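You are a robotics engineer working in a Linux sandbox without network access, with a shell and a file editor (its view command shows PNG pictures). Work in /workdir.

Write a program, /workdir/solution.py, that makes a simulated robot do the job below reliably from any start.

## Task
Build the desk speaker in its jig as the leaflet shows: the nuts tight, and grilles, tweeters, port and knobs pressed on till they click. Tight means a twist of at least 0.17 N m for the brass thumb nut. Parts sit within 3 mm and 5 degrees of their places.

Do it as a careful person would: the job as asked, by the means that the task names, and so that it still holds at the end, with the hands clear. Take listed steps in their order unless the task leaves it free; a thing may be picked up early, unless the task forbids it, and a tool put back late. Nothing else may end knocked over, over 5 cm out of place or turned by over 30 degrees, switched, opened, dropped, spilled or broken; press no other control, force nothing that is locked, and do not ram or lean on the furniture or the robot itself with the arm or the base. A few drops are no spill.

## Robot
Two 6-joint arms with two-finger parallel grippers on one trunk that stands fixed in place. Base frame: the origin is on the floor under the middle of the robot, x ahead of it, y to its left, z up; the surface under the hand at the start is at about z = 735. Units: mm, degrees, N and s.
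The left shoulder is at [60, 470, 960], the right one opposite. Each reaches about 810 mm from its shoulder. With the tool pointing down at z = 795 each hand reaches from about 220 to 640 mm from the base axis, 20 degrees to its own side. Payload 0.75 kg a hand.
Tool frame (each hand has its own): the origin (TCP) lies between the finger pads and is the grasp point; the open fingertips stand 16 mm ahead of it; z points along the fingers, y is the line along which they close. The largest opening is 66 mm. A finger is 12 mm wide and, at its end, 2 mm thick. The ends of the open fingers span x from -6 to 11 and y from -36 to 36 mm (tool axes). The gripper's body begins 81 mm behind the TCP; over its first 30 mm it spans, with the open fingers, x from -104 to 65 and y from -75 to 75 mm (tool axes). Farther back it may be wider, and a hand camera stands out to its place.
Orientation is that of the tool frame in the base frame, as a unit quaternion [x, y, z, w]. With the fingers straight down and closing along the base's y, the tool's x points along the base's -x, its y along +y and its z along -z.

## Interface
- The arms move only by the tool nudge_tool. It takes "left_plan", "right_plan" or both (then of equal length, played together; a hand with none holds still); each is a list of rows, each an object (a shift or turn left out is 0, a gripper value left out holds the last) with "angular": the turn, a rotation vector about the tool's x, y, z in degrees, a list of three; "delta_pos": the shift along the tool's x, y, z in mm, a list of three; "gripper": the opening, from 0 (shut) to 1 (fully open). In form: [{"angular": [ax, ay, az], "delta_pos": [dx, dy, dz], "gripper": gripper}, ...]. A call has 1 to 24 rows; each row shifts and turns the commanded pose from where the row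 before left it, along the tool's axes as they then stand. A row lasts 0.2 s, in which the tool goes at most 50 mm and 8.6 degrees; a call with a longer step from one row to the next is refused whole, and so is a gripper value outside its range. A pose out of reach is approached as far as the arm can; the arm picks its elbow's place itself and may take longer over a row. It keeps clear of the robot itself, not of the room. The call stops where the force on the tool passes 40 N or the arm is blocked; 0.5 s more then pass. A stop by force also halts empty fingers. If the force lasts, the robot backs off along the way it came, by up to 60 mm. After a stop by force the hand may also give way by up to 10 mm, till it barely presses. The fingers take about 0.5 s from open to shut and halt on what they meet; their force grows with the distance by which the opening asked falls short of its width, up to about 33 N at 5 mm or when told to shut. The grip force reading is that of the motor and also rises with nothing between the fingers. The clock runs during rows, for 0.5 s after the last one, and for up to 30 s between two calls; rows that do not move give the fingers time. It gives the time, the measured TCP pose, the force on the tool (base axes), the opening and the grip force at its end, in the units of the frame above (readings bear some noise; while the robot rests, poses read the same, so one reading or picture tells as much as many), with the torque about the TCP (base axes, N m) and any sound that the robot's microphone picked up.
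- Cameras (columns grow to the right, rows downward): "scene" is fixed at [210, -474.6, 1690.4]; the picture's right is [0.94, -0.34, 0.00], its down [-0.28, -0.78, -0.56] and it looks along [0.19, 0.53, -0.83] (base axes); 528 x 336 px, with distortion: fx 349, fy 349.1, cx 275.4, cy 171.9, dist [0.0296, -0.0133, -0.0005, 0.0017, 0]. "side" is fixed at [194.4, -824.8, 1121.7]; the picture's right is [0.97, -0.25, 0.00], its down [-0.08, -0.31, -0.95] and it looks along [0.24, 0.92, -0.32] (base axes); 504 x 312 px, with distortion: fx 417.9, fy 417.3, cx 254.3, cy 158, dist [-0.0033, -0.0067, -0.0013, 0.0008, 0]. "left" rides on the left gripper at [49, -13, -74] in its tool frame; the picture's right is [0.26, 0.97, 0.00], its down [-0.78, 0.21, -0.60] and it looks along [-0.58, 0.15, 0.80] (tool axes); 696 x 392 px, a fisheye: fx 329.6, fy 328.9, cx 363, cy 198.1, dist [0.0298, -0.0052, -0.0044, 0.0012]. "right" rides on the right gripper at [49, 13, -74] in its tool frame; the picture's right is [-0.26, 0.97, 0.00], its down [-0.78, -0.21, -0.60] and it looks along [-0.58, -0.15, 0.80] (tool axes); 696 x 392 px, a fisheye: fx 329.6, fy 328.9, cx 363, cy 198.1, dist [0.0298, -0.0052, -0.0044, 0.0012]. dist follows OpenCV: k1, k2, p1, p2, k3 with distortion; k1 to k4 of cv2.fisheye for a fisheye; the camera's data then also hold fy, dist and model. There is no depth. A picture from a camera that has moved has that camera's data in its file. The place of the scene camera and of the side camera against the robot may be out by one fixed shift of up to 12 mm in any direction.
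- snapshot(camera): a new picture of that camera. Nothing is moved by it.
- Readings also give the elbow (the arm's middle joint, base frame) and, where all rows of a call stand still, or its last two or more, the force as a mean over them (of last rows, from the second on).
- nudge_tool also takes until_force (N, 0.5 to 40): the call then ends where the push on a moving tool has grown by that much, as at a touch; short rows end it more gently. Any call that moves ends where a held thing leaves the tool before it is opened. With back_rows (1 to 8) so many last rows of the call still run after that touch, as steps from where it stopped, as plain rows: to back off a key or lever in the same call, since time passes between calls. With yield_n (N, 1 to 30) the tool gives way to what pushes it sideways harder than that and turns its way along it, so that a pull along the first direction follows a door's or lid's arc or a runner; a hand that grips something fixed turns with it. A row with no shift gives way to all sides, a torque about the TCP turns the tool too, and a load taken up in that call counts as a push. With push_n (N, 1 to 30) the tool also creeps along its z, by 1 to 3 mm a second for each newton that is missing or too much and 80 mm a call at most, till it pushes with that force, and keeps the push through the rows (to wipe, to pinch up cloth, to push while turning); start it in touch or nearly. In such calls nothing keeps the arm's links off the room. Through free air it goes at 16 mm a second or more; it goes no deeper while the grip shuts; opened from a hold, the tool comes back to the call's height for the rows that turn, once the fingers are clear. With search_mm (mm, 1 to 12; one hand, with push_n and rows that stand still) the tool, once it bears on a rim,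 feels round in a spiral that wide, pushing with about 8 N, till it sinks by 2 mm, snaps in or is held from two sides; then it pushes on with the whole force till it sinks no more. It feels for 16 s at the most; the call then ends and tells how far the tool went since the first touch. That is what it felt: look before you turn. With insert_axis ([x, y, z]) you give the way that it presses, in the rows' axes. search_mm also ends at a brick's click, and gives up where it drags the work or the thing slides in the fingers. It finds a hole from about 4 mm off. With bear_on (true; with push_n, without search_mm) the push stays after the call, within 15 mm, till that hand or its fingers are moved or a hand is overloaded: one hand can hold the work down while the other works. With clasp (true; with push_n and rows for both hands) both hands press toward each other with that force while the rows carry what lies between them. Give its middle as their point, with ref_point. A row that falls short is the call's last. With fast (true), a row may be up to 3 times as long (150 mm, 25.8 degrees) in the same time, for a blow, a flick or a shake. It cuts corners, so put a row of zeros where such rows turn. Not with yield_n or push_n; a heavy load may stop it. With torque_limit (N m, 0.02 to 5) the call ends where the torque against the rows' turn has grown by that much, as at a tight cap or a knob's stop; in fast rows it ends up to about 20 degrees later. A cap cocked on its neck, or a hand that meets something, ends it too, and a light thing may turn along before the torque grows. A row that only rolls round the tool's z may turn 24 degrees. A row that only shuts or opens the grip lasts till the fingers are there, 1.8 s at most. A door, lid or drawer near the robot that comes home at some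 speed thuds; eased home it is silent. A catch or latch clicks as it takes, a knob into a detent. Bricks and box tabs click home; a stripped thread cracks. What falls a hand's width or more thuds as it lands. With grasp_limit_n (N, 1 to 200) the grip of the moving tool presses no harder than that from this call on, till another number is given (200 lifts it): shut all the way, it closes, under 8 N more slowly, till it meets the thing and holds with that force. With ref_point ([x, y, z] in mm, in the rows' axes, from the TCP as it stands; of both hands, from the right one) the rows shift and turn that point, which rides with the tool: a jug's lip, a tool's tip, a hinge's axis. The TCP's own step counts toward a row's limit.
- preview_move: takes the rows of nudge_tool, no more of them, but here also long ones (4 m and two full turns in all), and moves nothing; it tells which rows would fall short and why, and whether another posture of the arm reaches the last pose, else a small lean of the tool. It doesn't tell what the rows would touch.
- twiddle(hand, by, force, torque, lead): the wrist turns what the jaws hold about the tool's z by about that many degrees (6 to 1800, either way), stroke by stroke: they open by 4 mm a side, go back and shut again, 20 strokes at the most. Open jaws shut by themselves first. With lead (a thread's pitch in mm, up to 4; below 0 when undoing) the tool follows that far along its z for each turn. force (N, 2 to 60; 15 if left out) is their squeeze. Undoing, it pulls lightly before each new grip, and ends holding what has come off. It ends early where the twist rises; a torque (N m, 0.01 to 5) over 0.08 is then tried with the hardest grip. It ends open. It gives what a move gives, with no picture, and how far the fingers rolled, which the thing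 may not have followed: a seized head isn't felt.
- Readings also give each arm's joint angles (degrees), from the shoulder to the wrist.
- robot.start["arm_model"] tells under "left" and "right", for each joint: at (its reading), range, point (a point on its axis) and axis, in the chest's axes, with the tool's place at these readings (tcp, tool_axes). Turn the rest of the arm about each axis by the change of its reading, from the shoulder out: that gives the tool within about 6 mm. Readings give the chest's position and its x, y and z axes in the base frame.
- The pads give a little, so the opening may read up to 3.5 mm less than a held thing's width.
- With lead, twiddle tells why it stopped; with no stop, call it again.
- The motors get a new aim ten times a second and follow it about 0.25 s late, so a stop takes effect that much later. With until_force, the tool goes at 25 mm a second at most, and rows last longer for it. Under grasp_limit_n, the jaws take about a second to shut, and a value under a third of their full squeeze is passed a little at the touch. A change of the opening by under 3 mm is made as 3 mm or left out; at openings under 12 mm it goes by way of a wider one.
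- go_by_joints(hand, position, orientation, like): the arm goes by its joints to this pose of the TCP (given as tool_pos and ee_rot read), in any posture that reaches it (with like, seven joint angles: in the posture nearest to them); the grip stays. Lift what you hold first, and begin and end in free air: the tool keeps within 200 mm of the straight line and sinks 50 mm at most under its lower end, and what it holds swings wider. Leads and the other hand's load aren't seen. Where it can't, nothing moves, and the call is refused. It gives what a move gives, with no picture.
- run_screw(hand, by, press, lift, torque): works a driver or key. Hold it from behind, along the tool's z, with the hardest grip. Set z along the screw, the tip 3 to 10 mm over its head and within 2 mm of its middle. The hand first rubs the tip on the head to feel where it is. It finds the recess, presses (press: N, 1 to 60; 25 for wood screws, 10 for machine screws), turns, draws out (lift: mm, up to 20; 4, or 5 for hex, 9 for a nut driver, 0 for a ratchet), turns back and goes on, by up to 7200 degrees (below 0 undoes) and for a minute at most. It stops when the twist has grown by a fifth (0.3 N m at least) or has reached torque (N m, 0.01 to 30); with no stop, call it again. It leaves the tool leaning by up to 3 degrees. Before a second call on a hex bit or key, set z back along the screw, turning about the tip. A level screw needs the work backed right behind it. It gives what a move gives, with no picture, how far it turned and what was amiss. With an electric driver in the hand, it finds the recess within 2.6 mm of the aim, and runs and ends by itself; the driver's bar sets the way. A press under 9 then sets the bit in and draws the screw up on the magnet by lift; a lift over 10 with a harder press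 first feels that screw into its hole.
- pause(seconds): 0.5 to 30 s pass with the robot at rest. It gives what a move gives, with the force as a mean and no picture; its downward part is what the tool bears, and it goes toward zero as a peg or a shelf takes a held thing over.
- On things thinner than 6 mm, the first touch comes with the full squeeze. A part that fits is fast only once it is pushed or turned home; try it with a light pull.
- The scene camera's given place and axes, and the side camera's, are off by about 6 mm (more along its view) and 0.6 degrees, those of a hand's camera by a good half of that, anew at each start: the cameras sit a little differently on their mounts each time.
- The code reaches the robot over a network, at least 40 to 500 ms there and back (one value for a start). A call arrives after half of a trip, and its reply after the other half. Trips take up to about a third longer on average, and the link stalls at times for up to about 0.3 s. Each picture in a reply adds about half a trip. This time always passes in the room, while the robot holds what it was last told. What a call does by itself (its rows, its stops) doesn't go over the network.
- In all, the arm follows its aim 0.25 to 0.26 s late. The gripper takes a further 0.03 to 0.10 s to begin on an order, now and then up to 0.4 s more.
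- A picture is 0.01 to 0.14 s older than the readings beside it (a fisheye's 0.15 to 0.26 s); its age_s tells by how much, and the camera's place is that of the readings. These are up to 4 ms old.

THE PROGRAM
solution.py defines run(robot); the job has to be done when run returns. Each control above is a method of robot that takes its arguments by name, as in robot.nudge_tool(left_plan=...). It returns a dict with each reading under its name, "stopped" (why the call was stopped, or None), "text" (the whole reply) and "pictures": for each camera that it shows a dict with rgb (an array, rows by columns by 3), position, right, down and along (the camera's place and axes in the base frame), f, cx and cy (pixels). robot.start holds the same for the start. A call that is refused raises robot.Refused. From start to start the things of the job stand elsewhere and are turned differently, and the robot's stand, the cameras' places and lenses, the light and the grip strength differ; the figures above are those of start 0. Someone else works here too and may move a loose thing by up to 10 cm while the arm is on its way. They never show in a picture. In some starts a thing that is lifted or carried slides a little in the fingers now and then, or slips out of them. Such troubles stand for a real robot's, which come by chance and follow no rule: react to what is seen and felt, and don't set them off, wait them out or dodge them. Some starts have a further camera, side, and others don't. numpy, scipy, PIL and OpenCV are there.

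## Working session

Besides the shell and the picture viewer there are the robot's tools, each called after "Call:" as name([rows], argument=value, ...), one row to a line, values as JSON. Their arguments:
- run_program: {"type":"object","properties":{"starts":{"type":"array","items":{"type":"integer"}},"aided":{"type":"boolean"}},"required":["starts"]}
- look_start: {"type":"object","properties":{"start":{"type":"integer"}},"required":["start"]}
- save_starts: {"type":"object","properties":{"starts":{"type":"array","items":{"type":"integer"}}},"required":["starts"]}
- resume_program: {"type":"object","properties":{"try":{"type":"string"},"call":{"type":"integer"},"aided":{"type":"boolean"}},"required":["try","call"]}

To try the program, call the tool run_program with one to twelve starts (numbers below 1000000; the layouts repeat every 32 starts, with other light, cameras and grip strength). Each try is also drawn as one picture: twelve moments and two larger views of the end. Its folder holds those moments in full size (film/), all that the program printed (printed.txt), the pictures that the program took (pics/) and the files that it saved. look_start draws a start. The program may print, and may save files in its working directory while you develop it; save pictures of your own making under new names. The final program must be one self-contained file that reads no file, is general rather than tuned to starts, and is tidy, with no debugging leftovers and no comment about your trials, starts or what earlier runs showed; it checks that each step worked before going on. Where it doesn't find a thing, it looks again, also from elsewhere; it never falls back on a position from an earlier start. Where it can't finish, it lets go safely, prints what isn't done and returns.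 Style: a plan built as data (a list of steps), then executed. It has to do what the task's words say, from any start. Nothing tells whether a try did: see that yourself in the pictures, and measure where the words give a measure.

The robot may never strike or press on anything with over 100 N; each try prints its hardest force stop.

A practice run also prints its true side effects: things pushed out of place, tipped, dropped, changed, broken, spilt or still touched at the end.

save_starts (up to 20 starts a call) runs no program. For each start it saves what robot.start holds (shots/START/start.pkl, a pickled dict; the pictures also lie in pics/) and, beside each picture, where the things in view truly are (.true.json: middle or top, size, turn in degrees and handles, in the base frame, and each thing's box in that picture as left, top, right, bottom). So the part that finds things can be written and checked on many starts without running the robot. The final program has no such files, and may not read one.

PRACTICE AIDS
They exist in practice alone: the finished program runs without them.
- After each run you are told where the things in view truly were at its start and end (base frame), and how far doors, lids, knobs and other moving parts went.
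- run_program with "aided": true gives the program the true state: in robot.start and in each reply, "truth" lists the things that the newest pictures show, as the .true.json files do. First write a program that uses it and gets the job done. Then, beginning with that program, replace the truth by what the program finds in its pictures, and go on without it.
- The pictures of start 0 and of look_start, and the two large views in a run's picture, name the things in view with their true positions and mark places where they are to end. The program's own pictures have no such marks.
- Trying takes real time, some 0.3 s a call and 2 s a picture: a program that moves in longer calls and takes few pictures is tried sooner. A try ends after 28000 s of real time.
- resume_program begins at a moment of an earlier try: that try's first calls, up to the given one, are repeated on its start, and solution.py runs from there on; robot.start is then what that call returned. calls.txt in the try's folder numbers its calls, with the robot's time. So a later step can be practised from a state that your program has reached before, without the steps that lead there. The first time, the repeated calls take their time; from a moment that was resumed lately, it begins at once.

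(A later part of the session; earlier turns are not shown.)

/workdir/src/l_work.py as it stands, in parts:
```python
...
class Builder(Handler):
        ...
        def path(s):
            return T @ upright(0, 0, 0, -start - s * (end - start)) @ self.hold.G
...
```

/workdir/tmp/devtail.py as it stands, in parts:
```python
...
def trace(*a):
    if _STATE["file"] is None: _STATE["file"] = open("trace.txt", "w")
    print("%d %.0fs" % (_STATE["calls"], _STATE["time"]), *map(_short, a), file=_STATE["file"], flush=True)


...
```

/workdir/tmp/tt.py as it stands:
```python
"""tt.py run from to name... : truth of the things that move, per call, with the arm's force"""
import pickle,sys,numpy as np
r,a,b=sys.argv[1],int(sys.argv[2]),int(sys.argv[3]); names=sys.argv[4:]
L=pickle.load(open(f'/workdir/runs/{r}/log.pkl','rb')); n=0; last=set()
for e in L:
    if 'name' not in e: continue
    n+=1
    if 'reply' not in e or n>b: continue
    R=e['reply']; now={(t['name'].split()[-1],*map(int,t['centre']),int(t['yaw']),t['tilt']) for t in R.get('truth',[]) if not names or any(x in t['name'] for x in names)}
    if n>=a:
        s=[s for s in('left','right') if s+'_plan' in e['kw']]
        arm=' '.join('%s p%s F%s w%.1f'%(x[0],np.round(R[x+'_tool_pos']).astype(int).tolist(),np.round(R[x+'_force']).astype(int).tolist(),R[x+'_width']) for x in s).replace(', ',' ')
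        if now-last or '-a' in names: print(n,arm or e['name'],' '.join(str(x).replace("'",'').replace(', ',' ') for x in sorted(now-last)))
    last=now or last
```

View /workdir/tmp/a.png

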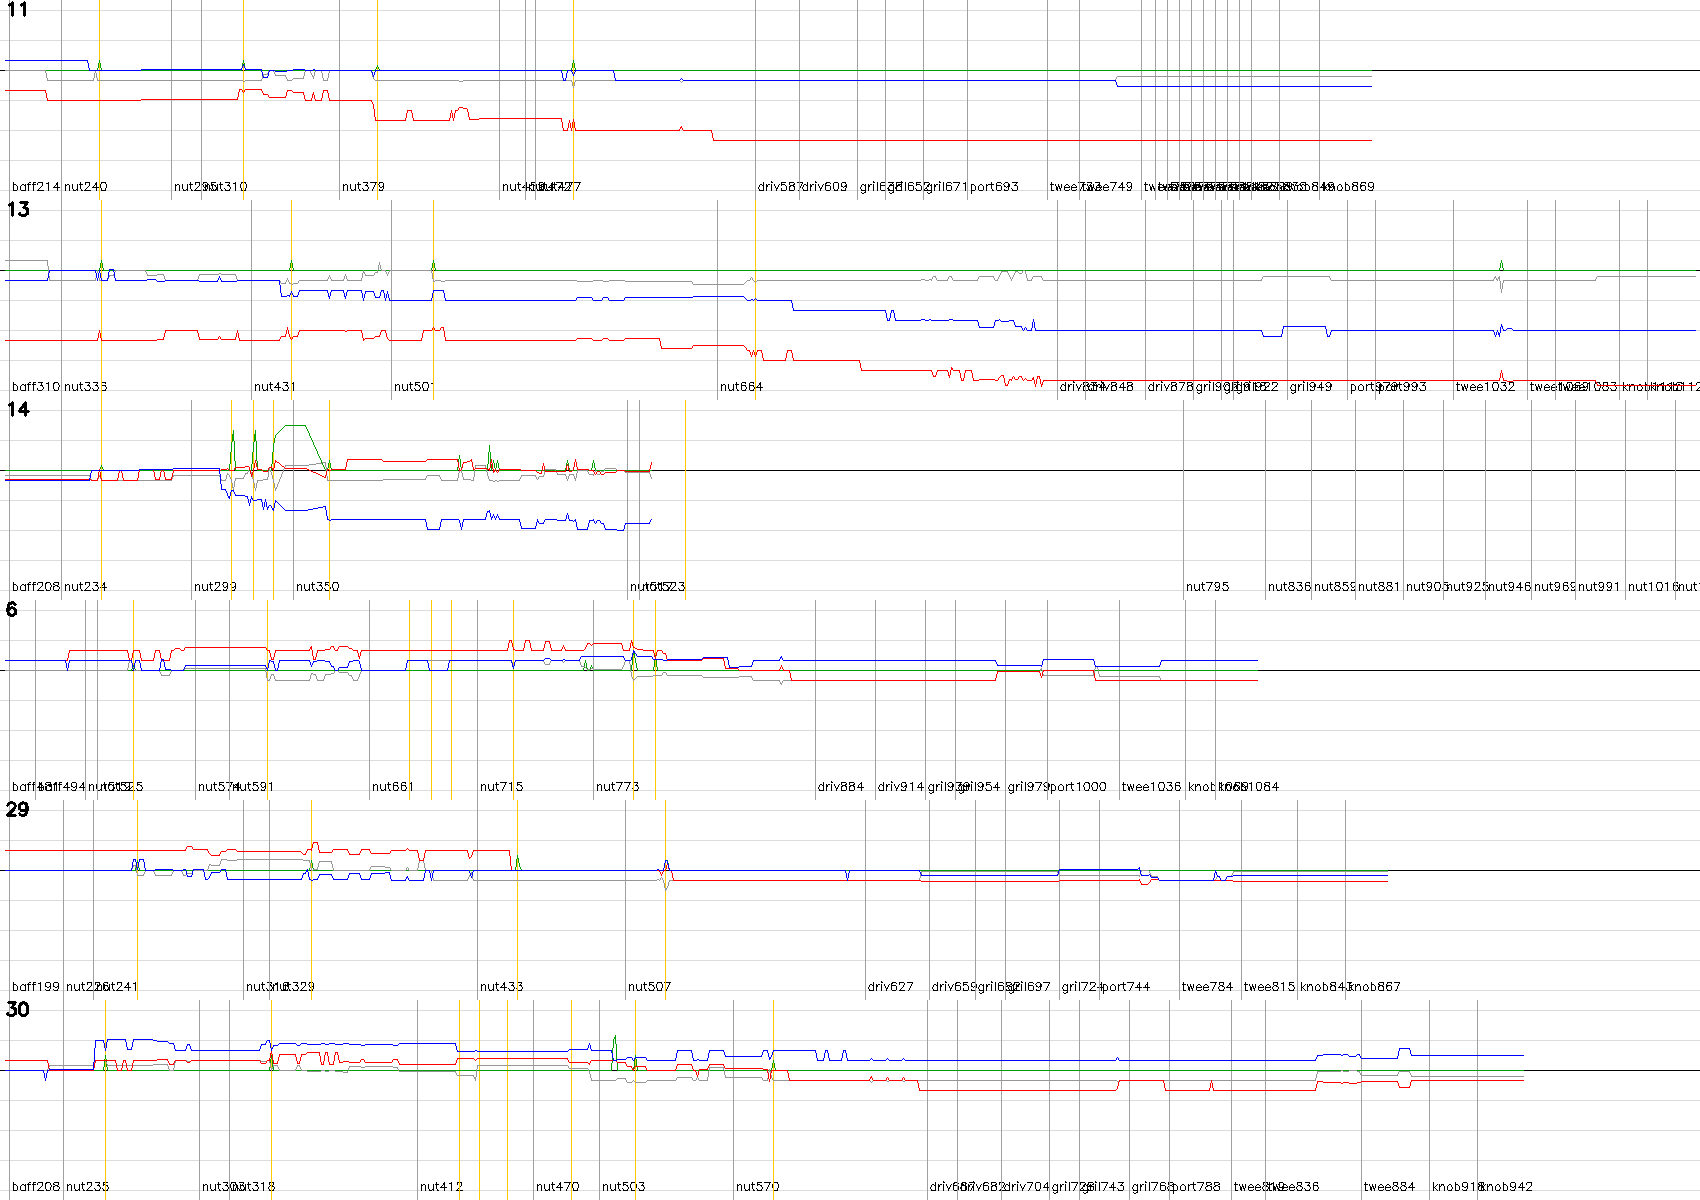

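```bash
cd /workdir/tmp; for x in "30 247 257" "11 392 399" "29 445 454" "14 310 320"; do set -- $x; echo "== $1"; awk -v a=$2 -v b=$3 '$1>=a && $1<=b' ../runs/016_start$1/trace.txt | cut -c1-150; python3 tt.py 016_start$1 $2 $3 -a pad divider nut baffle | cut -c1-260; done
```

```text
== 30
248 520s held nut 1.00 62 [0.09 -0.02 -0.15 0.02 0.08 -0.01] 1.00 [0.10 -0.02 -0.17 0.02 0.08 -0.00]
248 520s host 0.70 160 [1.75 -2.36 0.65 -0.25 -0.07 0.18]
248 520s line up [-1.79 2.57 -3.10 0.55 0.34 -0.04]
250 522s held nut 0.97 60 [0.04 0.00 -0.06 -0.07 0.02 0.04] 0.98 [0.10 -0.03 -0.18 0.01 0.10 0.01]
250 522s host 0.75 162 [1.92 -2.29 0.86 -0.15 -0.05 0.25]
250 522s line up [0.26 -0.70 1.79 -0.06 -0.01 0.15]
251 525s feed 8.01 [-0.19 0.21 7.79 0.30 0.32 -0.18]
252 526s feed 3.29 [-0.27 0.48 6.32 0.36 -0.01 -0.08]
253 528s lean [-0.55 0.42 6.57 -0.41 0.45 0.43]
254 530s scrub 0 0.01 -0.36 6.25 [-0.48 0.51 0.42]
255 534s first stroke 195 [1.44 1.94 5.65 -1.00 -0.79 164.3] 0.01
256 536s pulled 2.78
247 l p[479 145 848] F[1 0 2] w23.8 (nut 483 146 837 -169 1)
248 snapshot 
249 l p[477 148 843] F[4 -3 2] w23.8 (nut 481 149 833 -169 0)
250 snapshot 
251 l p[477 148 838] F[-6 6 1] w23.8 (baffle 532 29 809 -90 0) (divider 531 71 774 0 0) (nut 481 149 828 -167 1) (pad 532 -55 758 90 0) (pad 534 113 758 -91 0)
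252 l p[477 148 837] F[-3 -1 8] w23.8 (nut 481 149 826 -167 0)
253 l p[477 148 837] F[7 -6 -2] w23.8 (nut 481 149 826 -166 0)
254 l p[477 148 837] F[-14 12 8] w23.8 
255 l p[486 153 842] F[-10 5 6] w23.8 (nut 481 149 826 -3 0)
256 l p[485 152 845] F[7 -5 -9] w23.8 (baffle 531 28 811 -90 1) (divider 531 -13 775 0 1) (divider 531 71 776 0 1) (nut 480 149 828 -3 0) (pad 532 -55 759 90 1) (pad 533 113 760 -90 1)
257 l p[484 153 842] F[-1 1 4] w23.8 (baffle 531 29 809 -90 0) (divider 530 71 774 0 0) (divider 531 -13 774 0 0) (nut 480 149 826 -3 0) (pad 532 -54 758 90 0) (pad 533 113 758 -90 0)
== 11
393 794s held nut 0.58 34 [0.01 0.08 0.02 0.32 -0.03 -0.00] 0.61 [-0.01 0.12 0.11 1.57 -0.53 0.01]
393 794s host 0.81 224 [-2.21 -0.49 1.05 0.07 0.03 0.30]
393 794s line up [-0.11 0.70 1.22 -0.03 -0.02 0.04]
394 796s feed 8.58 [-0.50 -1.02 8.46 -0.11 -0.26 -0.02]
395 798s feed 3.96 [0.84 0.92 8.18 0.41 -0.46 -0.11]
396 799s lean [1.14 1.10 6.16 0.29 -0.35 -0.12]
397 802s first stroke 225 [-0.16 1.22 5.38 -0.17 -0.30 135.4] 0.03
398 804s pulled 1.47
392 r p[425 -44 848] F[1 1 2] w23.0 (nut 428 -42 833 15 1)
393 snapshot 
394 r p[424 -44 844] F[1 1 7] w23.0 (nut 428 -43 828 15 0)
395 r p[425 -42 844] F[-7 -7 7] w22.4 (nut 429 -41 828 5 0)
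396 r p[426 -42 842] F[-6 -6 1] w22.4 (baffle 479 80 809 -90 0) (divider 479 37 774 0 0) (divider 479 121 774 0 0) (nut 429 -40 826 6 0) (nut 430 200 820 -101 0) (nut 530 199 820 43 0) (pad 475 -5 758 91 0) (pad 479 164 758 -89 0)
397 r p[430 -46 841] F[6 6 -8] w22.4 (nut 429 -41 826 142 0) (nut 429 199 820 -101 0) (nut 529 199 820 43 0) (pad 474 -6 758 91 0) (pad 479 163 758 -89 0)
398 r p[430 -46 842] F[6 8 -14] w22.4 (baffle 479 80 810 -90 0) (divider 479 37 775 0 0) (nut 429 -41 827 142 0) (nut 429 199 821 -101 0) (nut 529 199 821 43 0) (pad 474 -6 759 91 0)
399 r p[430 -46 841] F[-8 -8 3] w22.4 (baffle 479 80 809 -90 0) (divider 479 37 774 0 0) (nut 429 -41 826 142 0) (nut 429 199 820 -101 0) (nut 529 199 820 43 0) (pad 474 -6 758 91 0)
== 29
445 963s held nut 0.57 35 [1.38 -0.05 0.20 0.12 0.22 0.00] 0.56 [1.47 -0.07 -0.11 0.07 2.54 0.01]
445 963s host 0.78 188 [-0.54 -0.99 2.17 -0.16 0.04 0.14]
445 963s line up [-1.14 -2.23 -11.5 -0.02 0.08 0.12]
447 965s held nut 0.56 34 [-0.05 0.06 0.07 0.06 -0.16 0.00] 0.56 [-0.06 0.06 0.15 0.38 -0.99 0.01]
447 965s host 0.84 207 [-0.55 -1.21 1.97 -0.11 0.19 0.16]
447 965s line up [0.39 -1.12 0.86 0.13 -0.11 -0.08]
448 968s feed 8.94 [-0.54 0.83 8.22 -0.31 0.29 0.14]
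449 969s feed 3.72 [0.61 2.10 8.05 0.06 -0.06 0.14]
450 971s lean [1.56 1.24 7.88 0.19 -0.06 0.02]
451 973s scrub 0 0.21 1.82 6.14 [-0.07 0.19 -0.22]
452 977s first stroke 240 [1.03 0.76 5.21 0.44 0.06 120.3] 0.01
453 979s pulled 2.76
445 snapshot 
446 r p[425 -90 844] F[1 0 3] w22.5 (nut 427 -91 834 -85 1)
447 snapshot 
448 r p[425 -91 839] F[0 0 7] w22.5 (nut 427 -91 829 -85 1)
449 r p[426 -89 839] F[6 6 -1] w22.4 (nut 428 -90 829 -85 1)
450 r p[427 -90 839] F[4 4 -3] w22.4 (baffle 480 30 809 -90 0) (divider 479 -12 774 0 0) (divider 479 72 774 0 0) (nut 429 150 820 111 0) (nut 430 -91 828 -84 1) (nut 529 150 820 -170 0) (pad 479 -55 758 90 0) (pad 479 114 758 90 0)
451 r p[426 -90 837] F[-10 -12 4] w22.4 (baffle 479 29 809 -90 0) (divider 479 -13 774 0 0) (nut 429 -91 826 -84 0) (nut 429 149 820 111 0) (nut 529 149 820 -170 0)
452 r p[433 -98 836] F[8 9 -4] w22.4 (nut 429 -91 826 37 0)
453 r p[433 -97 839] F[2 2 -12] w22.4 (baffle 479 30 811 -90 1) (divider 479 -12 776 0 1) (divider 479 72 775 0 1) (nut 429 -90 829 37 1) (nut 429 150 821 111 1) (nut 529 150 821 -170 1) (pad 479 -55 760 90 1) (pad 479 113 759 90 1)
454 r p[433 -98 837] F[1 2 -2] w22.4 (baffle 479 29 810 -90 0) (divider 479 -13 775 0 0) (divider 479 72 774 0 0) (nut 429 -91 827 37 0) (nut 429 149 821 111 0) (nut 529 149 821 -170 0) (pad 479 -55 759 90 0) (pad 479 113 758 90 0)
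== 14
310 643s held nut 0.98 59 [-0.45 -0.00 -0.79 0.17 -0.65 -0.02] 0.98 [-0.47 0.02 -0.77 0.19 -0.93 -0.02]
310 643s host 0.73 105 [0.22 0.22 1.24 -0.31 -0.02 -0.04]
310 643s line up [0.37 -1.19 -14.9 -0.98 0.24 -0.10]
312 645s held nut 0.97 58 [0.02 -0.03 -0.17 0.09 -0.49 -0.01] 0.95 [0.01 -0.02 -0.18 0.21 -0.75 -0.02]
312 645s host 0.77 86 [0.25 0.07 1.24 -0.32 0.01 -0.08]
312 645s line up [1.19 0.89 0.17 -0.38 0.14 0.16]
313 648s feed 9.63 [-1.40 -0.57 8.38 0.08 0.33 -0.30]
314 649s feed 3.88 [0.14 -0.55 6.15 -0.05 -0.12 -0.10]
315 651s feed 1.65 [0.24 -0.57 6.05 -0.13 -0.23 -0.12]
316 652s lean [0.03 -0.46 6.16 -0.09 -0.17 -0.11]
317 654s scrub 0 0.02 1.78 6.23 [-0.10 0.05 -0.23]
318 658s first stroke 240 [0.95 0.23 5.25 -0.14 0.35 119.9] 0.05
319 660s pulled 5.62
310 snapshot 
311 l p[526 200 847] F[1 -1 2] w23.8 (nut 528 201 834 -83 1)
312 snapshot 
313 l p[526 200 841] F[-8 4 2] w23.8 (nut 528 201 829 -83 1)
314 l p[528 200 839] F[2 -2 10] w23.5 (baffle 479 81 809 -90 0) (divider 479 123 774 0 0) (nut 429 201 820 22 0) (nut 529 201 826 -81 0) (pad 477 165 758 91 0)
315 l p[528 200 839] F[4 -3 13] w23.5 
316 l p[528 200 839] F[-8 3 4] w23.5 
317 l p[529 200 839] F[-14 7 4] w23.5 (baffle 480 80 809 -90 0) (divider 480 123 774 0 0) (nut 431 201 820 22 0) (nut 531 200 826 -81 0) (pad 478 165 758 91 0)
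318 l p[528 198 840] F[-7 5 4] w23.5 (baffle 479 81 809 -90 0) (nut 430 201 820 22 0) (nut 530 201 826 41 0) (pad 477 165 758 91 0)
319 l p[527 197 845] F[1 -1 -8] w23.5 (baffle 479 80 812 -90 1) (divider 479 38 776 0 1) (divider 479 122 777 0 1) (nut 429 200 825 22 1) (nut 529 199 831 41 1) (pad 477 165 762 91 1) (pad 479 -4 759 90 1)
320 l p[525 197 848] F[1 -1 -11] w23.2 (baffle 477 79 814 -90 2) (divider 478 38 777 0 2) (divider 478 122 779 0 2) (nut 427 199 826 22 2) (nut 527 199 833 42 2) (pad 476 165 764 91 2) (pad 478 -4 761 91 2)
```

```bash
cd /workdir/tmp; awk '$1>=664 && $1<=834' ../runs/016_start13/trace.txt | grep -v "host\|held" | cut -c1-120 | awk 'NR<=75'; python3 tt.py 016_start13 680 834 pad | cut -c1-120
```

```text
664 1303s LEG nut 15.63 screw_on right 40 60 [556.2 -403.1 735.0] 75.00 [576.4 5.30 813.0] 74.55
668 1311s sight nut 0.84 83 0.75 [-2.02 1.60 -0.09 -0.46 0.03 0.00]
670 1314s sight nut 0.83 81 0.74 [-0.27 -1.58 1.12 -0.19 0.08 0.00]
671 1316s down [0.21 0.32 0.47]
672 1317s shut 22.60 25.60 [0.00 -1.42 1.03]
675 1323s line up [0.87 -3.45 -14.3 0.09 -0.66 -0.39]
677 1326s line up [-0.20 0.07 0.08 0.15 0.02 -0.12]
678 1328s feed 9.72 [-0.32 1.10 8.85 0.06 -0.18 0.20]
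679 1330s feed 4.35 [0.14 1.00 7.40 0.25 -0.14 0.01]
680 1331s lean [-0.13 0.67 7.64 -0.55 -0.34 -0.15]
681 1333s scrub 0 -0.05 1.81 7.48 [-0.27 -0.45 0.35]
682 1336s first stroke 60 [-2.72 3.25 7.55 0.93 0.74 -60.1] -0.18
683 1337s pulled 0.90
686 1342s seated nut 0.83 69 0.68 [-0.23 -0.35 -1.33 -0.03 -0.11 0.00]
687 1344s stroke 6.97 -0.07 [0.31 0.16 7.16 0.35 -0.39 -59.7] 22.90
689 1350s stroke 6.83 -0.05 [0.58 0.32 6.31 0.17 -0.58 -59.8] 22.90
691 1355s stroke 6.68 -0.03 [-0.37 -0.07 5.96 0.36 -0.45 -59.7] 22.90
693 1360s stroke 6.54 -0.02 [-0.61 -0.39 6.35 0.19 -0.52 -59.6] 22.90
695 1366s stroke 6.40 0.01 [-0.12 -0.12 5.35 0.03 -0.32 -59.7] 22.90
697 1371s stroke 6.26 -0.05 [0.16 0.10 6.02 0.12 -0.29 -59.9] 22.90
699 1376s stroke 6.12 0.00 [-0.10 0.04 6.07 -0.02 -0.48 -59.9] 22.90
701 1379s seated nut 0.84 75 0.70 [-0.43 -0.65 0.07 0.16 -0.40 -0.00]
702 1382s stroke 6.02 -0.03 [-0.43 -0.11 5.19 0.05 -0.40 -60.0] 22.90
704 1387s stroke 5.88 -0.03 [0.31 -0.02 5.69 -0.00 -0.58 -59.9] 22.90
706 1393s stroke 5.74 -0.06 [0.18 -0.01 5.36 0.25 -0.38 -59.8] 22.90
708 1398s stroke 5.60 -0.02 [-0.28 -0.12 4.73 0.14 -0.57 -59.8] 22.90
710 1403s stroke 5.46 0.04 [0.61 0.35 5.03 0.31 -0.64 -59.9] 22.90
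712 1409s stroke 5.31 -0.11 [-0.28 -0.02 5.15 0.25 -0.54 -59.8] 22.90
714 1414s stroke 5.17 0.03 [0.77 0.37 4.55 0.16 -0.36 -59.7] 22.90
716 1416s seated nut 0.83 75 0.69 [-0.31 -0.53 0.02 0.13 -0.18 0.00]
717 1420s stroke 5.04 -0.07 [-0.12 -0.01 4.54 0.12 -0.54 -59.7] 22.90
719 1425s stroke 4.90 -0.04 [0.92 0.28 3.55 0.08 -0.29 -59.8] 22.90
721 1430s stroke 4.76 -0.01 [0.87 0.19 3.49 0.08 -0.57 -60.0] 22.90
723 1435s stroke 4.62 -0.04 [-0.17 -0.13 3.25 0.24 -0.50 -59.9] 22.90
725 1440s stroke 4.48 0.01 [-0.55 -0.36 4.76 0.28 -0.59 -59.7] 22.90
727 1446s stroke 4.34 -0.11 [-0.22 -0.14 2.93 0.02 -0.54 -59.9] 22.90
729 1451s stroke 4.19 -0.04 [1.33 0.20 3.99 0.06 -0.67 -59.8] 22.90
731 1454s seated nut 0.83 73 0.69 [-0.39 -0.75 0.15 0.00 -0.06 -0.00]
732 1457s stroke 4.16 -0.05 [-0.06 -0.03 2.98 0.33 -0.49 -59.6] 22.90
734 1462s stroke 4.01 -0.11 [-0.24 -0.08 3.72 0.16 -0.52 -60.0] 22.90
736 1467s stroke 3.87 -0.04 [0.26 0.04 3.42 0.32 -0.71 -59.9] 22.90
738 1472s stroke 3.73 0.01 [-0.23 -0.01 2.88 0.01 -0.62 -60.1] 22.90
740 1478s stroke 3.59 -0.11 [0.13 -0.09 3.07 0.25 -0.48 -59.6] 22.90
742 1483s stroke 3.45 -0.05 [-0.14 -0.01 2.64 0.18 -0.53 -59.7] 22.90
744 1488s stroke 3.31 -0.07 [0.52 -0.09 1.74 0.17 -0.51 -59.9] 22.90
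746 1491s seated nut 0.84 76 0.69 [-0.32 -0.63 0.10 -0.05 -0.05 -0.00]
747 1494s stroke 3.24 -0.04 [0.31 0.12 1.74 0.36 -0.50 -60.0] 22.90
749 1499s stroke 3.09 0.00 [0.39 0.06 2.03 0.22 -0.74 -59.9] 22.90
751 1504s stroke 2.95 -0.06 [-0.36 -0.21 2.17 0.47 -0.61 -59.8] 22.90
753 1510s stroke 2.81 -0.09 [-0.39 -0.20 2.50 0.04 -0.49 -59.9] 22.90
755 1515s stroke 2.67 -0.06 [0.09 -0.13 2.24 0.07 -0.55 -59.8] 22.90
757 1520s stroke 2.53 0.08 [0.01 -0.04 1.81 0.01 -0.43 -60.0] 22.90
759 1526s stroke 2.39 -0.05 [-0.32 -0.21 1.37 0.33 -0.57 -59.9] 22.90
761 1528s seated nut 0.78 71 0.63 [-0.49 -1.01 0.28 -0.11 0.05 0.00]
762 1531s stroke 2.44 -0.03 [-0.28 -0.10 1.96 0.14 -0.59 -59.8] 22.90
764 1537s stroke 2.30 -0.06 [0.47 0.13 1.99 0.47 -0.40 -59.8] 22.90
766 1542s stroke 2.16 0.05 [0.23 0.02 0.61 0.24 -0.64 -60.0] 22.90
768 1547s stroke 2.02 -0.05 [-0.48 -0.18 1.11 0.29 -0.45 -59.6] 22.90
771 1552s tighten 10.00 -0.03 [2.08 -2.36 -0.99 -0.05 0.09 -10.1] 23.70
772 1553s tighten 20.00 -0.09 [1.57 -2.34 -0.63 0.14 -0.04 -20.3] 23.70
773 1555s tighten 30.00 -0.17 [1.06 -1.69 -0.47 0.15 -0.09 -30.5] 23.70
774 1556s tighten 40.00 -0.09 [-0.09 -1.42 -0.54 0.25 -0.02 -40.4] 23.70
775 1557s tighten 50.00 -0.10 [-0.01 -0.38 -0.76 0.35 -0.05 -50.3] 23.70
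776 1559s stroke 1.88 -0.14 [-0.43 0.02 1.01 0.52 -0.40 -59.9] 24.10
779 1564s tighten 10.00 -0.12 [2.40 -2.43 -1.13 -0.01 0.15 -10.2] 23.30
780 1565s tighten 20.00 -0.03 [2.14 -2.17 -0.90 -0.14 -0.02 -20.0] 23.30
781 1567s tighten 30.00 -0.03 [1.42 -1.39 -0.64 0.03 -0.10 -30.4] 23.30
782 1568s tighten 40.00 -0.05 [0.38 -1.19 -0.77 0.20 -0.13 -40.3] 23.30
783 1569s tighten 50.00 -0.11 [0.06 -0.42 -0.88 0.33 -0.27 -49.9] 23.30
784 1571s stroke 1.73 -0.04 [-0.98 -0.32 0.43 -0.19 -0.54 -59.9] 22.90
787 1576s tighten 10.00 -0.03 [1.68 -2.40 -0.34 -0.07 0.08 -10.2] 23.30
788 1577s tighten 20.00 -0.11 [2.04 -1.52 0.15 0.08 0.12 -20.3] 22.60
789 1578s tighten 30.00 -0.16 [1.49 -1.07 0.57 0.32 0.07 -30.4] 22.60
790 1580s tighten 40.00 -0.13 [0.94 -0.77 0.29 0.49 0.00 -40.5] 22.60
791 1581s tighten 50.00 -0.12 [0.79 -0.07 0.02 0.34 0.01 -50.2] 22.60
681 r p[572 8 835] F[-16 -12 5] w22.2 (pad 526 213 758 92 0)
682 r p[565 20 844] F[-4 -8 3] w22.2 (pad 526 213 758 91 0)
683 r p[564 19 845] F[6 6 -11] w22.2 (pad 520 44 758 -89 0)
684 r p[565 20 844] F[-6 -7 2] w22.2 (pad 521 44 758 -89 0)
687 r p[566 20 846] F[-7 -10 0] w22.9 (pad 520 44 758 -89 0)
691 r p[565 20 844] F[-8 -11 2] w22.9 (pad 526 213 758 92 0)
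699 r p[565 20 845] F[-10 -12 1] w22.9 (pad 521 44 758 -89 0)
702 r p[565 20 844] F[-6 -11 0] w22.9 (pad 520 44 758 -89 0) (pad 525 213 758 92 0)
704 r p[566 20 844] F[-8 -12 0] w22.9 (pad 525 214 758 92 0)
712 r p[565 20 844] F[-8 -11 0] w22.9 (pad 520 45 758 -89 0)
736 r p[566 20 842] F[-7 -11 1] w22.9 (pad 519 45 758 -89 0)
749 r p[566 20 841] F[-7 -11 0] w22.9 (pad 524 214 758 92 0)
751 r p[565 20 841] F[-8 -11 1] w22.9 (pad 525 214 758 92 0)
753 r p[565 20 841] F[-7 -11 0] w22.9 (pad 524 214 758 92 0)
755 r p[566 20 841] F[-8 -10 1] w22.9 (pad 524 215 758 92 0)
757 r p[565 20 840] F[-7 -12 0] w22.9 (pad 524 214 758 92 0)
759 r p[565 20 840] F[-7 -10 0] w22.9 (pad 524 215 758 92 0)
768 r p[565 20 840] F[-7 -10 1] w22.9 (pad 519 46 758 -89 0)
781 r p[568 15 835] F[13 12 -5] w23.3 (pad 520 46 758 -89 0)
782 r p[567 17 837] F[-11 -12 3] w23.3 (pad 519 46 758 -89 0)
786 r p[572 9 831] F[-12 -9 1] w23.7 (pad 518 46 758 -89 0)
788 r p[569 13 834] F[14 11 -3] w22.6 (pad 519 46 758 -89 0)
792 r p[565 20 839] F[-6 -6 0] w23.7 (pad 518 46 758 -89 0)
805 r p[569 12 833] F[12 10 -3] w22.6 (pad 519 46 758 -89 0)
806 r p[568 14 835] F[8 8 -5] w22.2 (pad 520 46 758 -89 0) (pad 524 216 758 92 0)
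808 r p[566 19 837] F[-9 -10 1] w22.2 (pad 519 46 758 -89 0) (pad 524 215 758 92 0)
811 r p[572 8 829] F[-12 -9 1] w23.3 (pad 518 46 758 -89 0)
812 r p[570 10 831] F[18 14 -4] w22.2 (pad 519 46 758 -89 0)
819 r p[571 9 830] F[-11 -8 1] w23.7 (pad 518 46 758 -89 0) (pad 523 215 758 92 0)
821 r p[569 12 833] F[12 10 -2] w23.7 (pad 523 216 758 92 0)
822 r p[568 15 835] F[12 10 -3] w23.7 (pad 519 46 758 -89 0) (pad 524 216 758 92 0)
823 r p[567 17 837] F[-12 -13 4] w23.7 (pad 518 46 758 -89 0) (pad 523 216 758 92 0)
824 r p[566 19 838] F[-10 -13 2] w22.6 (pad 519 46 758 -89 0)
826 r p[569 10 829] F[-14 -10 1] w35.1 (pad 518 46 758 -89 0)
827 r p[572 8 829] F[-13 -9 0] w23.7 (pad 518 47 758 -89 0)
```

```bash
cd /workdir/tmp; cat > t42.py <<'EOF'
import pickle,numpy as np,sys,glob,os,re
np.set_printoptions(suppress=True,precision=1,linewidth=200)
LAY=pickle.load(open('lay.pkl','rb'))
for d in sorted(glob.glob(f'/workdir/runs/{sys.argv[1]}_start*')):
    if not os.path.isdir(d): continue
    s=int(d.split('start')[1]); L=[e for e in pickle.load(open(d+'/log.pkl','rb')) if 'name' in e]; C=LAY[s%32][1][:2,3]
    def state(n):
        T=L[n-1].get('reply',{}).get('truth',[]); B=[t for t in T if 'baffle' in t['name']]; N=[t for t in T if 'nut' in t['name'] and t['centre'][2]>822]
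        P=sorted([t['centre'][:2] for t in T if 'pad' in t['name']],key=lambda c:c[1])
        if not B or not N: return None
        o=np.array(N[0]['centre'][:2])-B[0]['centre'][:2]; o=o-np.sign(o)*(50,120)
        return o.astype(int),int(N[0]['centre'][2]-820),N[0]['tilt'],np.array(B[0]['centre'][:2])-C,np.array(P),int(N[0]['yaw'])
    last=None
    for l in open(d+'/trace.txt'):
        w=l.split()
        if len(w)>3 and w[2]=='line': last=int(w[0])
        if len(w)>3 and w[2]=='pulled':
            n=int(w[0]); S=[state(k) for k in range(last,n+1)]
            if any(x is None for x in S): continue
            print(s,last,' '.join('(%d %d)z%d'%(*x[0],x[1])+('t%d'%x[2] if x[2]>1 else '') for x in S),'| pulled',w[3],'| cab',(S[-2][3]-S[0][3]).astype(int),'pads',(S[-2][4]-S[0][4]).ravel().astype(int) if len(S[0][4])==len(S[-2][4]) else '')
EOF
python3 t42.py 016
```

```text
11 252 (0 1)z14 (-1 1)z9 (0 0)z6 (0 0)z6 (0 0)z6 (0 0)z6 (0 0)z6 (0 0)z7 | pulled 1.79 | cab [0 0] pads [ 0  0 -1  1]
11 324 (-2 -1)z13 (-1 -1)z9 (0 0)z6 (0 0)z6 (0 0)z6 (0 0)z6 (0 0)z6 (-1 0)z7 | pulled 1.43 | cab [0 0] pads [1 0 0 0]
11 393 (-2 -3)z13 (-2 -4)z8 (-1 -2)z8 (0 0)z6 (0 -1)z6 (0 -1)z7 | pulled 1.47 | cab [-1 -1] pads [-3 -3 -1 -3]
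11 489 (-1 -1)z17 (-3 -2)z10 (0 -1)z6 (0 -1)z6 (0 -1)z7 (-1 -1)z6 (0 -1)z6 (-1 -1)z8 | pulled 1.83 | cab [0 0] pads [-1 -1  0  0]
13 349 (0 -1)z14 (-1 0)z9 (-1 0)z6 (-1 0)z6 (-1 0)z6 (-1 -1)z6 (-1 0)z6 (-1 0)z7 | pulled 1.72 | cab [0 0] pads [1 1 0 0]
13 444 (-2 0)z12 (-1 0)z10 (0 -1)z6 (0 -1)z6 (0 -1)z6 (0 -1)z6 (0 -1)z6 (0 -1)z7 | pulled 1.68 | cab [0 0] pads [ 0  0 -2 -1]
13 515 (0 -4)z14 (0 -3)z9 (0 -1)z6 (0 -1)z6 (0 -1)z6 (-1 -1)z6 (0 0)z6 (-1 0)z8 | pulled 1.55 | cab [ 0 -1] pads [ 1  0  0 -1]
13 677 (0 -3)z13 (0 -1)z8 (0 -1)z6 (0 -1)z7 (0 0)z6 (-1 -1)z6 (0 -1)z7 | pulled 0.90 | cab [1 0] pads [ 0 -1  0 -1]
14 247 (0 0)z14 (-1 0)z9t2 (0 0)z6 (0 0)z6 (0 0)z6 (0 0)z6 (1 1)z6 (0 0)z7 | pulled 1.32 | cab [ 0 -1] pads [ 1 -1  1  0]
14 312 (-1 1)z14 (-1 1)z9 (0 0)z6 (0 0)z6 (0 0)z6 (1 0)z6 (1 0)z6 (0 -1)z11 | pulled 5.62 | cab [0 1] pads [ 0  0 -3  0]
14 322 (1 2)z21t2 (0 1)z16 (0 2)z11 (0 2)z8 (0 0)z6 (0 0)z6 (1 0)z6 (0 0)z6 (0 0)z10 | pulled 5.11 | cab [1 1] pads [0 1 0 2]
14 333 (0 2)z17t2 (0 0)z12 (0 0)z7 (0 0)z6 (0 0)z6 (1 0)z6 (0 0)z6 (0 0)z10 | pulled 4.57 | cab [1 1] pads [1 1 0 1]
14 362 (0 1)z22t6 (0 -1)z16t6 (0 -1)z15t2 (0 -1)z15t2 (2 -4)z11 (0 0)z6 (0 0)z8 | pulled 2.22 | cab [-1  2] pads [-1  0 -2 -1]
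14 539 (-11 3)z20t5 (-12 3)z20t5 (-11 5)z10 (-12 5)z13 (-11 4)z12 (-8 3)z17t3 (-1 -1)z17t4 (-2 0)z17t4 | pulled 0.41 | cab [ 8 -6] pads [ 1 -8 15 -7]
20 250 (0 0)z14 (0 0)z10 (0 1)z6 (0 1)z6 (0 0)z6 (0 0)z6 (0 0)z6 (-1 1)z7 | pulled 1.19 | cab [0 1] pads [0 0 0 0]
20 360 (0 -2)z14 (1 -1)z9 (1 -1)z9t2 (1 -1)z9 (-1 0)z6 (-1 1)z6 (-2 1)z6 | pulled 0.72 | cab [1 0] pads [0 0 1 0]
20 449 (2 0)z13 (3 0)z8 (3 0)z8 (2 0)z8 (4 2)z8 (-1 0)z6 (-1 1)z7 | pulled 0.34 | cab [0 0] pads [ 2 -1  0 -1]
22 235 (-1 -1)z13 (-1 1)z8 (-1 1)z6 (-1 1)z6 (-1 0)z6 (-1 0)z6 (-1 1)z7 | pulled 1.51 | cab [1 0] pads [ 0 -1  0  0]
22 299 (-1 0)z12 (-1 0)z6 (-1 0)z6 (-1 0)z6 (0 0)z6 (0 0)z6 (-1 1)z3 | pulled 3.26 | cab [0 0] pads [0 0 0 0]
22 368 (1 1)z13t21 (1 1)z10t22 (1 3)z10t22 (0 3)z10t21 (-2 2)z8t21 (-13 6)z3t16 (-14 6)z10t16 | pulled 7.10 | cab [0 0] pads [1 0 2 0]
22 403 (3 0)z22t22 (4 0)z19t23 (4 2)z19t23 (1 1)z19t22 (-2 2)z16t22 (1 25)z11t17 (1 25)z18t17 | pulled 6.97 | cab [  3 -28] pads [  0 -29   5 -28]
22 448 (-2 34)z18 (-2 34)z14 (-3 33)z9 (-1 34)z9 (-1 33)z9 (1 35)z9 (0 29)z9 (-1 30)z16 | pulled 7.29 | cab [0 0] pads [0 0 0 0]
22 458 (-2 32)z27 (-2 33)z24 (-2 33)z18 (-2 32)z12 (-1 33)z9 (0 34)z9 (-2 33)z9 (1 35)z9 (-4 32)z9 (-4 32)z17 | pulled 7.29 | cab [0 0] pads [0 0 0 0]
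22 476 (-3 36)z19 (-1 33)z20 (-3 32)z10 (-2 32)z9 (-2 32)z9 (0 35)z9 (-4 31)z9 (-4 31)z17 | pulled 7.99 | cab [0 0] pads [0 0 0 0]
22 512 (-11 23)z21t22 (-12 22)z11t22 (-11 24)z11t22 (-10 24)z11t22 (-7 26)z11t21 (2 30)z11t21 (2 30)z18t21 | pulled 6.80 | cab [0 0] pads [0 0 0 0]
22 527 (-13 24)z12t23 (-12 25)z11t22 (-11 26)z11t22 (-11 27)z11t21 (-8 29)z11t21 (2 33)z11t22 (1 33)z17t22 | pulled 6.54 | cab [0 0] pads [0 0 0 0]
22 542 (-13 23)z11t23 (-15 22)z14t23 (-12 24)z11t23 (-13 24)z11t23 (-12 25)z11t22 (-9 28)z11t21 (0 32)z11t21 (0 32)z17t21 | pulled 6.20 | cab [0 0] pads [0 0 0 0]
28 351 (-1 0)z14 (0 1)z8t2 (0 0)z6 (0 0)z6 (0 1)z6 (0 0)z6 (0 0)z9 | pulled 3.47 | cab [0 0] pads [0 0 0 0]
28 414 (-1 -1)z16 (-1 -1)z9 (1 -1)z6 (1 -1)z6 (1 -1)z6 (0 0)z6 (0 0)z6 (-1 0)z7 | pulled 1.33 | cab [ 1 -1] pads [0 0 0 0]
28 531 (-1 -3)z11t21 (-1 -2)z9t21 (-3 -2)z9t20 (-2 0)z8t21 (1 -7)z8t10 (0 -7)z14t10 | pulled 6.89 | cab [1 0] pads [1 1 2 1]
28 541 (-2 -4)z13t11 (0 -2)z10t12 (1 0)z9t12 (-2 1)z8t10 (-1 1)z8t8 (-3 1)z9t4 (-2 1)z9t4 | pulled 8.03 | cab [ 9 -1] pads [-6 -2 11 -1]
28 574 (-1 -1)z22t24 (-2 -1)z19t24 (-3 0)z19t24 (-5 1)z17t23 (-5 3)z17t22 (-14 4)z15t12 (-14 4)z22t12 | pulled 6.71 | cab [3 3] pads [5 3 2 3]
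28 585 (-1 -1)z21t15 (0 -1)z18t15 (0 -1)z18t15 (-4 0)z17t14 (-3 2)z16t14 (-28 16)z15t2 (-27 16)z16t2 | pulled 0.60 | cab [ 21 -16] pads [  1  -8  42 -18]
29 256 (0 1)z14 (-1 0)z10 (-1 0)z6 (-1 0)z6 (-1 0)z6 (0 0)z6 (0 1)z6 (-1 0)z8 | pulled 1.77 | cab [ 0 -1] pads [ 1 -1  1 -1]
29 344 (-1 1)z13 (0 1)z8 (-1 1)z6 (-1 1)z6 (0 1)z6 (0 1)z6 (-1 0)z8 | pulled 2.01 | cab [0 0] pads [0 1 0 1]
29 447 (-2 0)z14 (-2 0)z9 (-1 1)z9 (0 -1)z8 (0 0)z6 (0 0)z6 (0 0)z9 | pulled 2.76 | cab [0 0] pads [-2  0  0  1]
29 520 (1 1)z17 (0 0)z11 (0 0)z6 (0 0)z6 (0 0)z7 (0 1)z6 (0 0)z6 (0 0)z8 | pulled 1.67 | cab [0 0] pads [0 0 0 0]
30 250 (0 0)z13 (-1 0)z8 (-1 0)z6 (-1 0)z6 (-1 0)z6 (-1 0)z6 (-1 1)z8 | pulled 2.78 | cab [1 0] pads [ 1 -1  4 -1]
30 332 (0 0)z14 (0 0)z10 (-1 0)z6 (-1 0)z6 (-1 0)z6 (0 0)z6 (0 0)z6 (-1 0)z4 | pulled 3.23 | cab [0 0] pads [0 0 1 0]
30 427 (-1 0)z13t19 (-1 0)z9t19 (0 1)z9t19 (-4 1)z8t18 (-3 3)z8t18 (0 0)z8t5 (-1 0)z14t5 | pulled 6.18 | cab [-1 -1] pads [ 0 -2 -1 -2]
30 436 (1 1)z21t5 (-1 0)z18t5 (-3 -2)z10t5 (-1 -1)z9t5 (-1 0)z9t5 (0 0)z8t7 (1 0)z6 (-2 11)z41t3 | pulled 34.39 | cab [1 2] pads [1 1 1 1]
30 452 (0 1)z16t8 (0 0)z17t8 (-2 2)z19t7 (1 5)z25t7 (2 -1)z34t9 (5 3)z53t11 | pulled 19.37 | cab [0 0] pads [0 0 0 0]
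30 483 (0 0)z12t19 (0 0)z9t20 (0 1)z9t20 (-4 1)z8t18 (-2 6)z7t18 (3 -1)z9t17 (3 -1)z15t17 | pulled 6.58 | cab [-1 -2] pads [-1 -1  0 -1]
30 515 (-2 1)z13 (-1 1)z9 (0 0)z6 (0 0)z6 (0 1)z6 (0 0)z6 (0 1)z8 | pulled 2.41 | cab [0 0] pads [-1  0  0  0]
30 583 (-1 0)z14 (-2 -1)z8 (0 1)z6 (0 1)z6 (0 1)z6 (0 1)z6 (-1 0)z6 (0 1)z8 | pulled 2.18 | cab [0 0] pads [0 0 0 0]
31 260 (0 -2)z14 (-1 -1)z9 (-1 0)z6 (-1 0)z6 (-1 0)z6 (0 1)z6 (0 1)z6 (-1 0)z7 | pulled 1.15 | cab [ 0 -1] pads [ 0 -1  2 -1]
31 329 (1 -1)z15 (-1 1)z8 (0 1)z6 (0 1)z6 (0 0)z6 (0 1)z6 (-1 1)z7 | pulled 1.07 | cab [0 0] pads [0 0 0 0]
31 405 (-1 -1)z15 (-1 -1)z10 (0 0)z6 (0 0)z6 (0 0)z6 (-1 0)z6 (-1 0)z6 (-1 1)z12 | pulled 6.47 | cab [ 0 -1] pads [ 0 -2 -1 -1]
31 415 (0 -1)z20t2 (-1 0)z15 (-1 -1)z10 (0 1)z6 (0 1)z6 (0 1)z6 (0 1)z6 (0 1)z6 (-1 1)z7 | pulled 1.56 | cab [-1 -2] pads [-1 -1  0 -1]
31 500 (0 1)z17 (0 1)z16 (-1 -2)z12 (-5 1)z9 (-6 3)z19t2 | pulled 10.32 | cab [0 0] pads [0 0 0 0]
31 509 (0 0)z15 (1 1)z13 (1 0)z10 (0 0)z6 (0 0)z6 (0 0)z6 (0 0)z6 (0 1)z6 (0 0)z3 | pulled 2.79 | cab [ 0 -1] pads [ 1 -1  0 -1]
6 537 (2 1)z13 (1 0)z8 (2 0)z8 (2 0)z9 (0 1)z6 (0 1)z6 (0 0)z7 | pulled 1.39 | cab [1 1] pads [0 0 1 0]
6 604 (1 0)z13 (1 0)z7 (1 0)z6 (1 0)z6 (0 0)z6 (1 0)z6 (-1 1)z6 | pulled 1.08 | cab [0 0] pads [0 0 0 0]
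6 676 (0 2)z12t22 (1 4)z10t24 (-4 4)z8t23 (-1 7)z8t22 (2 3)z10t22 (1 1)z14t21 | pulled 5.48 | cab [ 1 -1] pads [ 1 -1  2  0]
6 686 (0 3)z12t23 (1 4)z10t23 (1 5)z9t23 (-3 5)z8t21 (-2 8)z8t22 (2 -1)z9t25 (2 -1)z16t26 | pulled 6.92 | cab [0 1] pads [ 0  1 -1  0]
6 695 (1 3)z20t26 (1 2)z15t26 (1 2)z11t26 (1 3)z10t21 (-4 3)z8t20 (-2 3)z8t20 (3 2)z10t19 (4 2)z16t19 | pulled 5.76 | cab [0 0] pads [0 0 1 0]
6 727 (1 2)z13 (2 2)z9 (2 3)z8 (2 3)z9 (0 0)z6 (0 0)z6 (-1 1)z6 | pulled 0.42 | cab [ 0 -1] pads [1 0 0 0]
6 787 (1 1)z15 (-1 1)z6 (0 0)z6 (0 0)z6 (-1 1)z6 (-1 0)z6 (-1 1)z3 | pulled 4.06 | cab [ 0 -1] pads [ 0 -1 -1 -1]
6 796 (1 1)z21 (1 1)z16 (1 1)z10 (2 1)z9 (2 2)z9 (1 0)z9 (4 2)z9 (-1 0)z6 (-1 0)z9 | pulled 3.47 | cab [0 0] pads [ 0 -1  0 -1]
8 292 (0 0)z16t2 (0 1)z11t2 (-1 0)z6 (-1 0)z6 (-1 0)z6 (-1 0)z6 (-1 0)z6 (-1 0)z8 | pulled 1.47 | cab [1 0] pads [ 0 -1  1  0]
8 364 (3 1)z14 (2 2)z9 (2 2)z8 (2 2)z8 (4 0)z9 (0 1)z6 (-1 -1)z12 | pulled 5.98 | cab [-1  0] pads [ 0  0 -2  0]
8 375 (2 1)z23t2 (0 1)z17t2 (0 -1)z15t2 (0 -1)z15t2 (0 -1)z15t2 (0 0)z15t2 (-1 -1)z14t2 (-2 -1)z17t2 | pulled 2.48 | cab [0 1] pads [0 1 0 1]
8 429 (0 0)z9t2 (0 0)z9t2 (0 0)z9t2 (0 0)z9t2 (0 0)z9t2 (0 0)z9t2 (0 0)z9t2 | pulled 6.30 | cab [0 0] pads [0 0 0 0]
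8 440 (0 0)z9t2 (0 0)z9t2 (0 0)z9t2 (-1 0)z9t2 (0 0)z9t2 (0 0)z6 (0 0)z6 | pulled 0.50 | cab [-1 -2] pads [-1 -5  0 -4]
```

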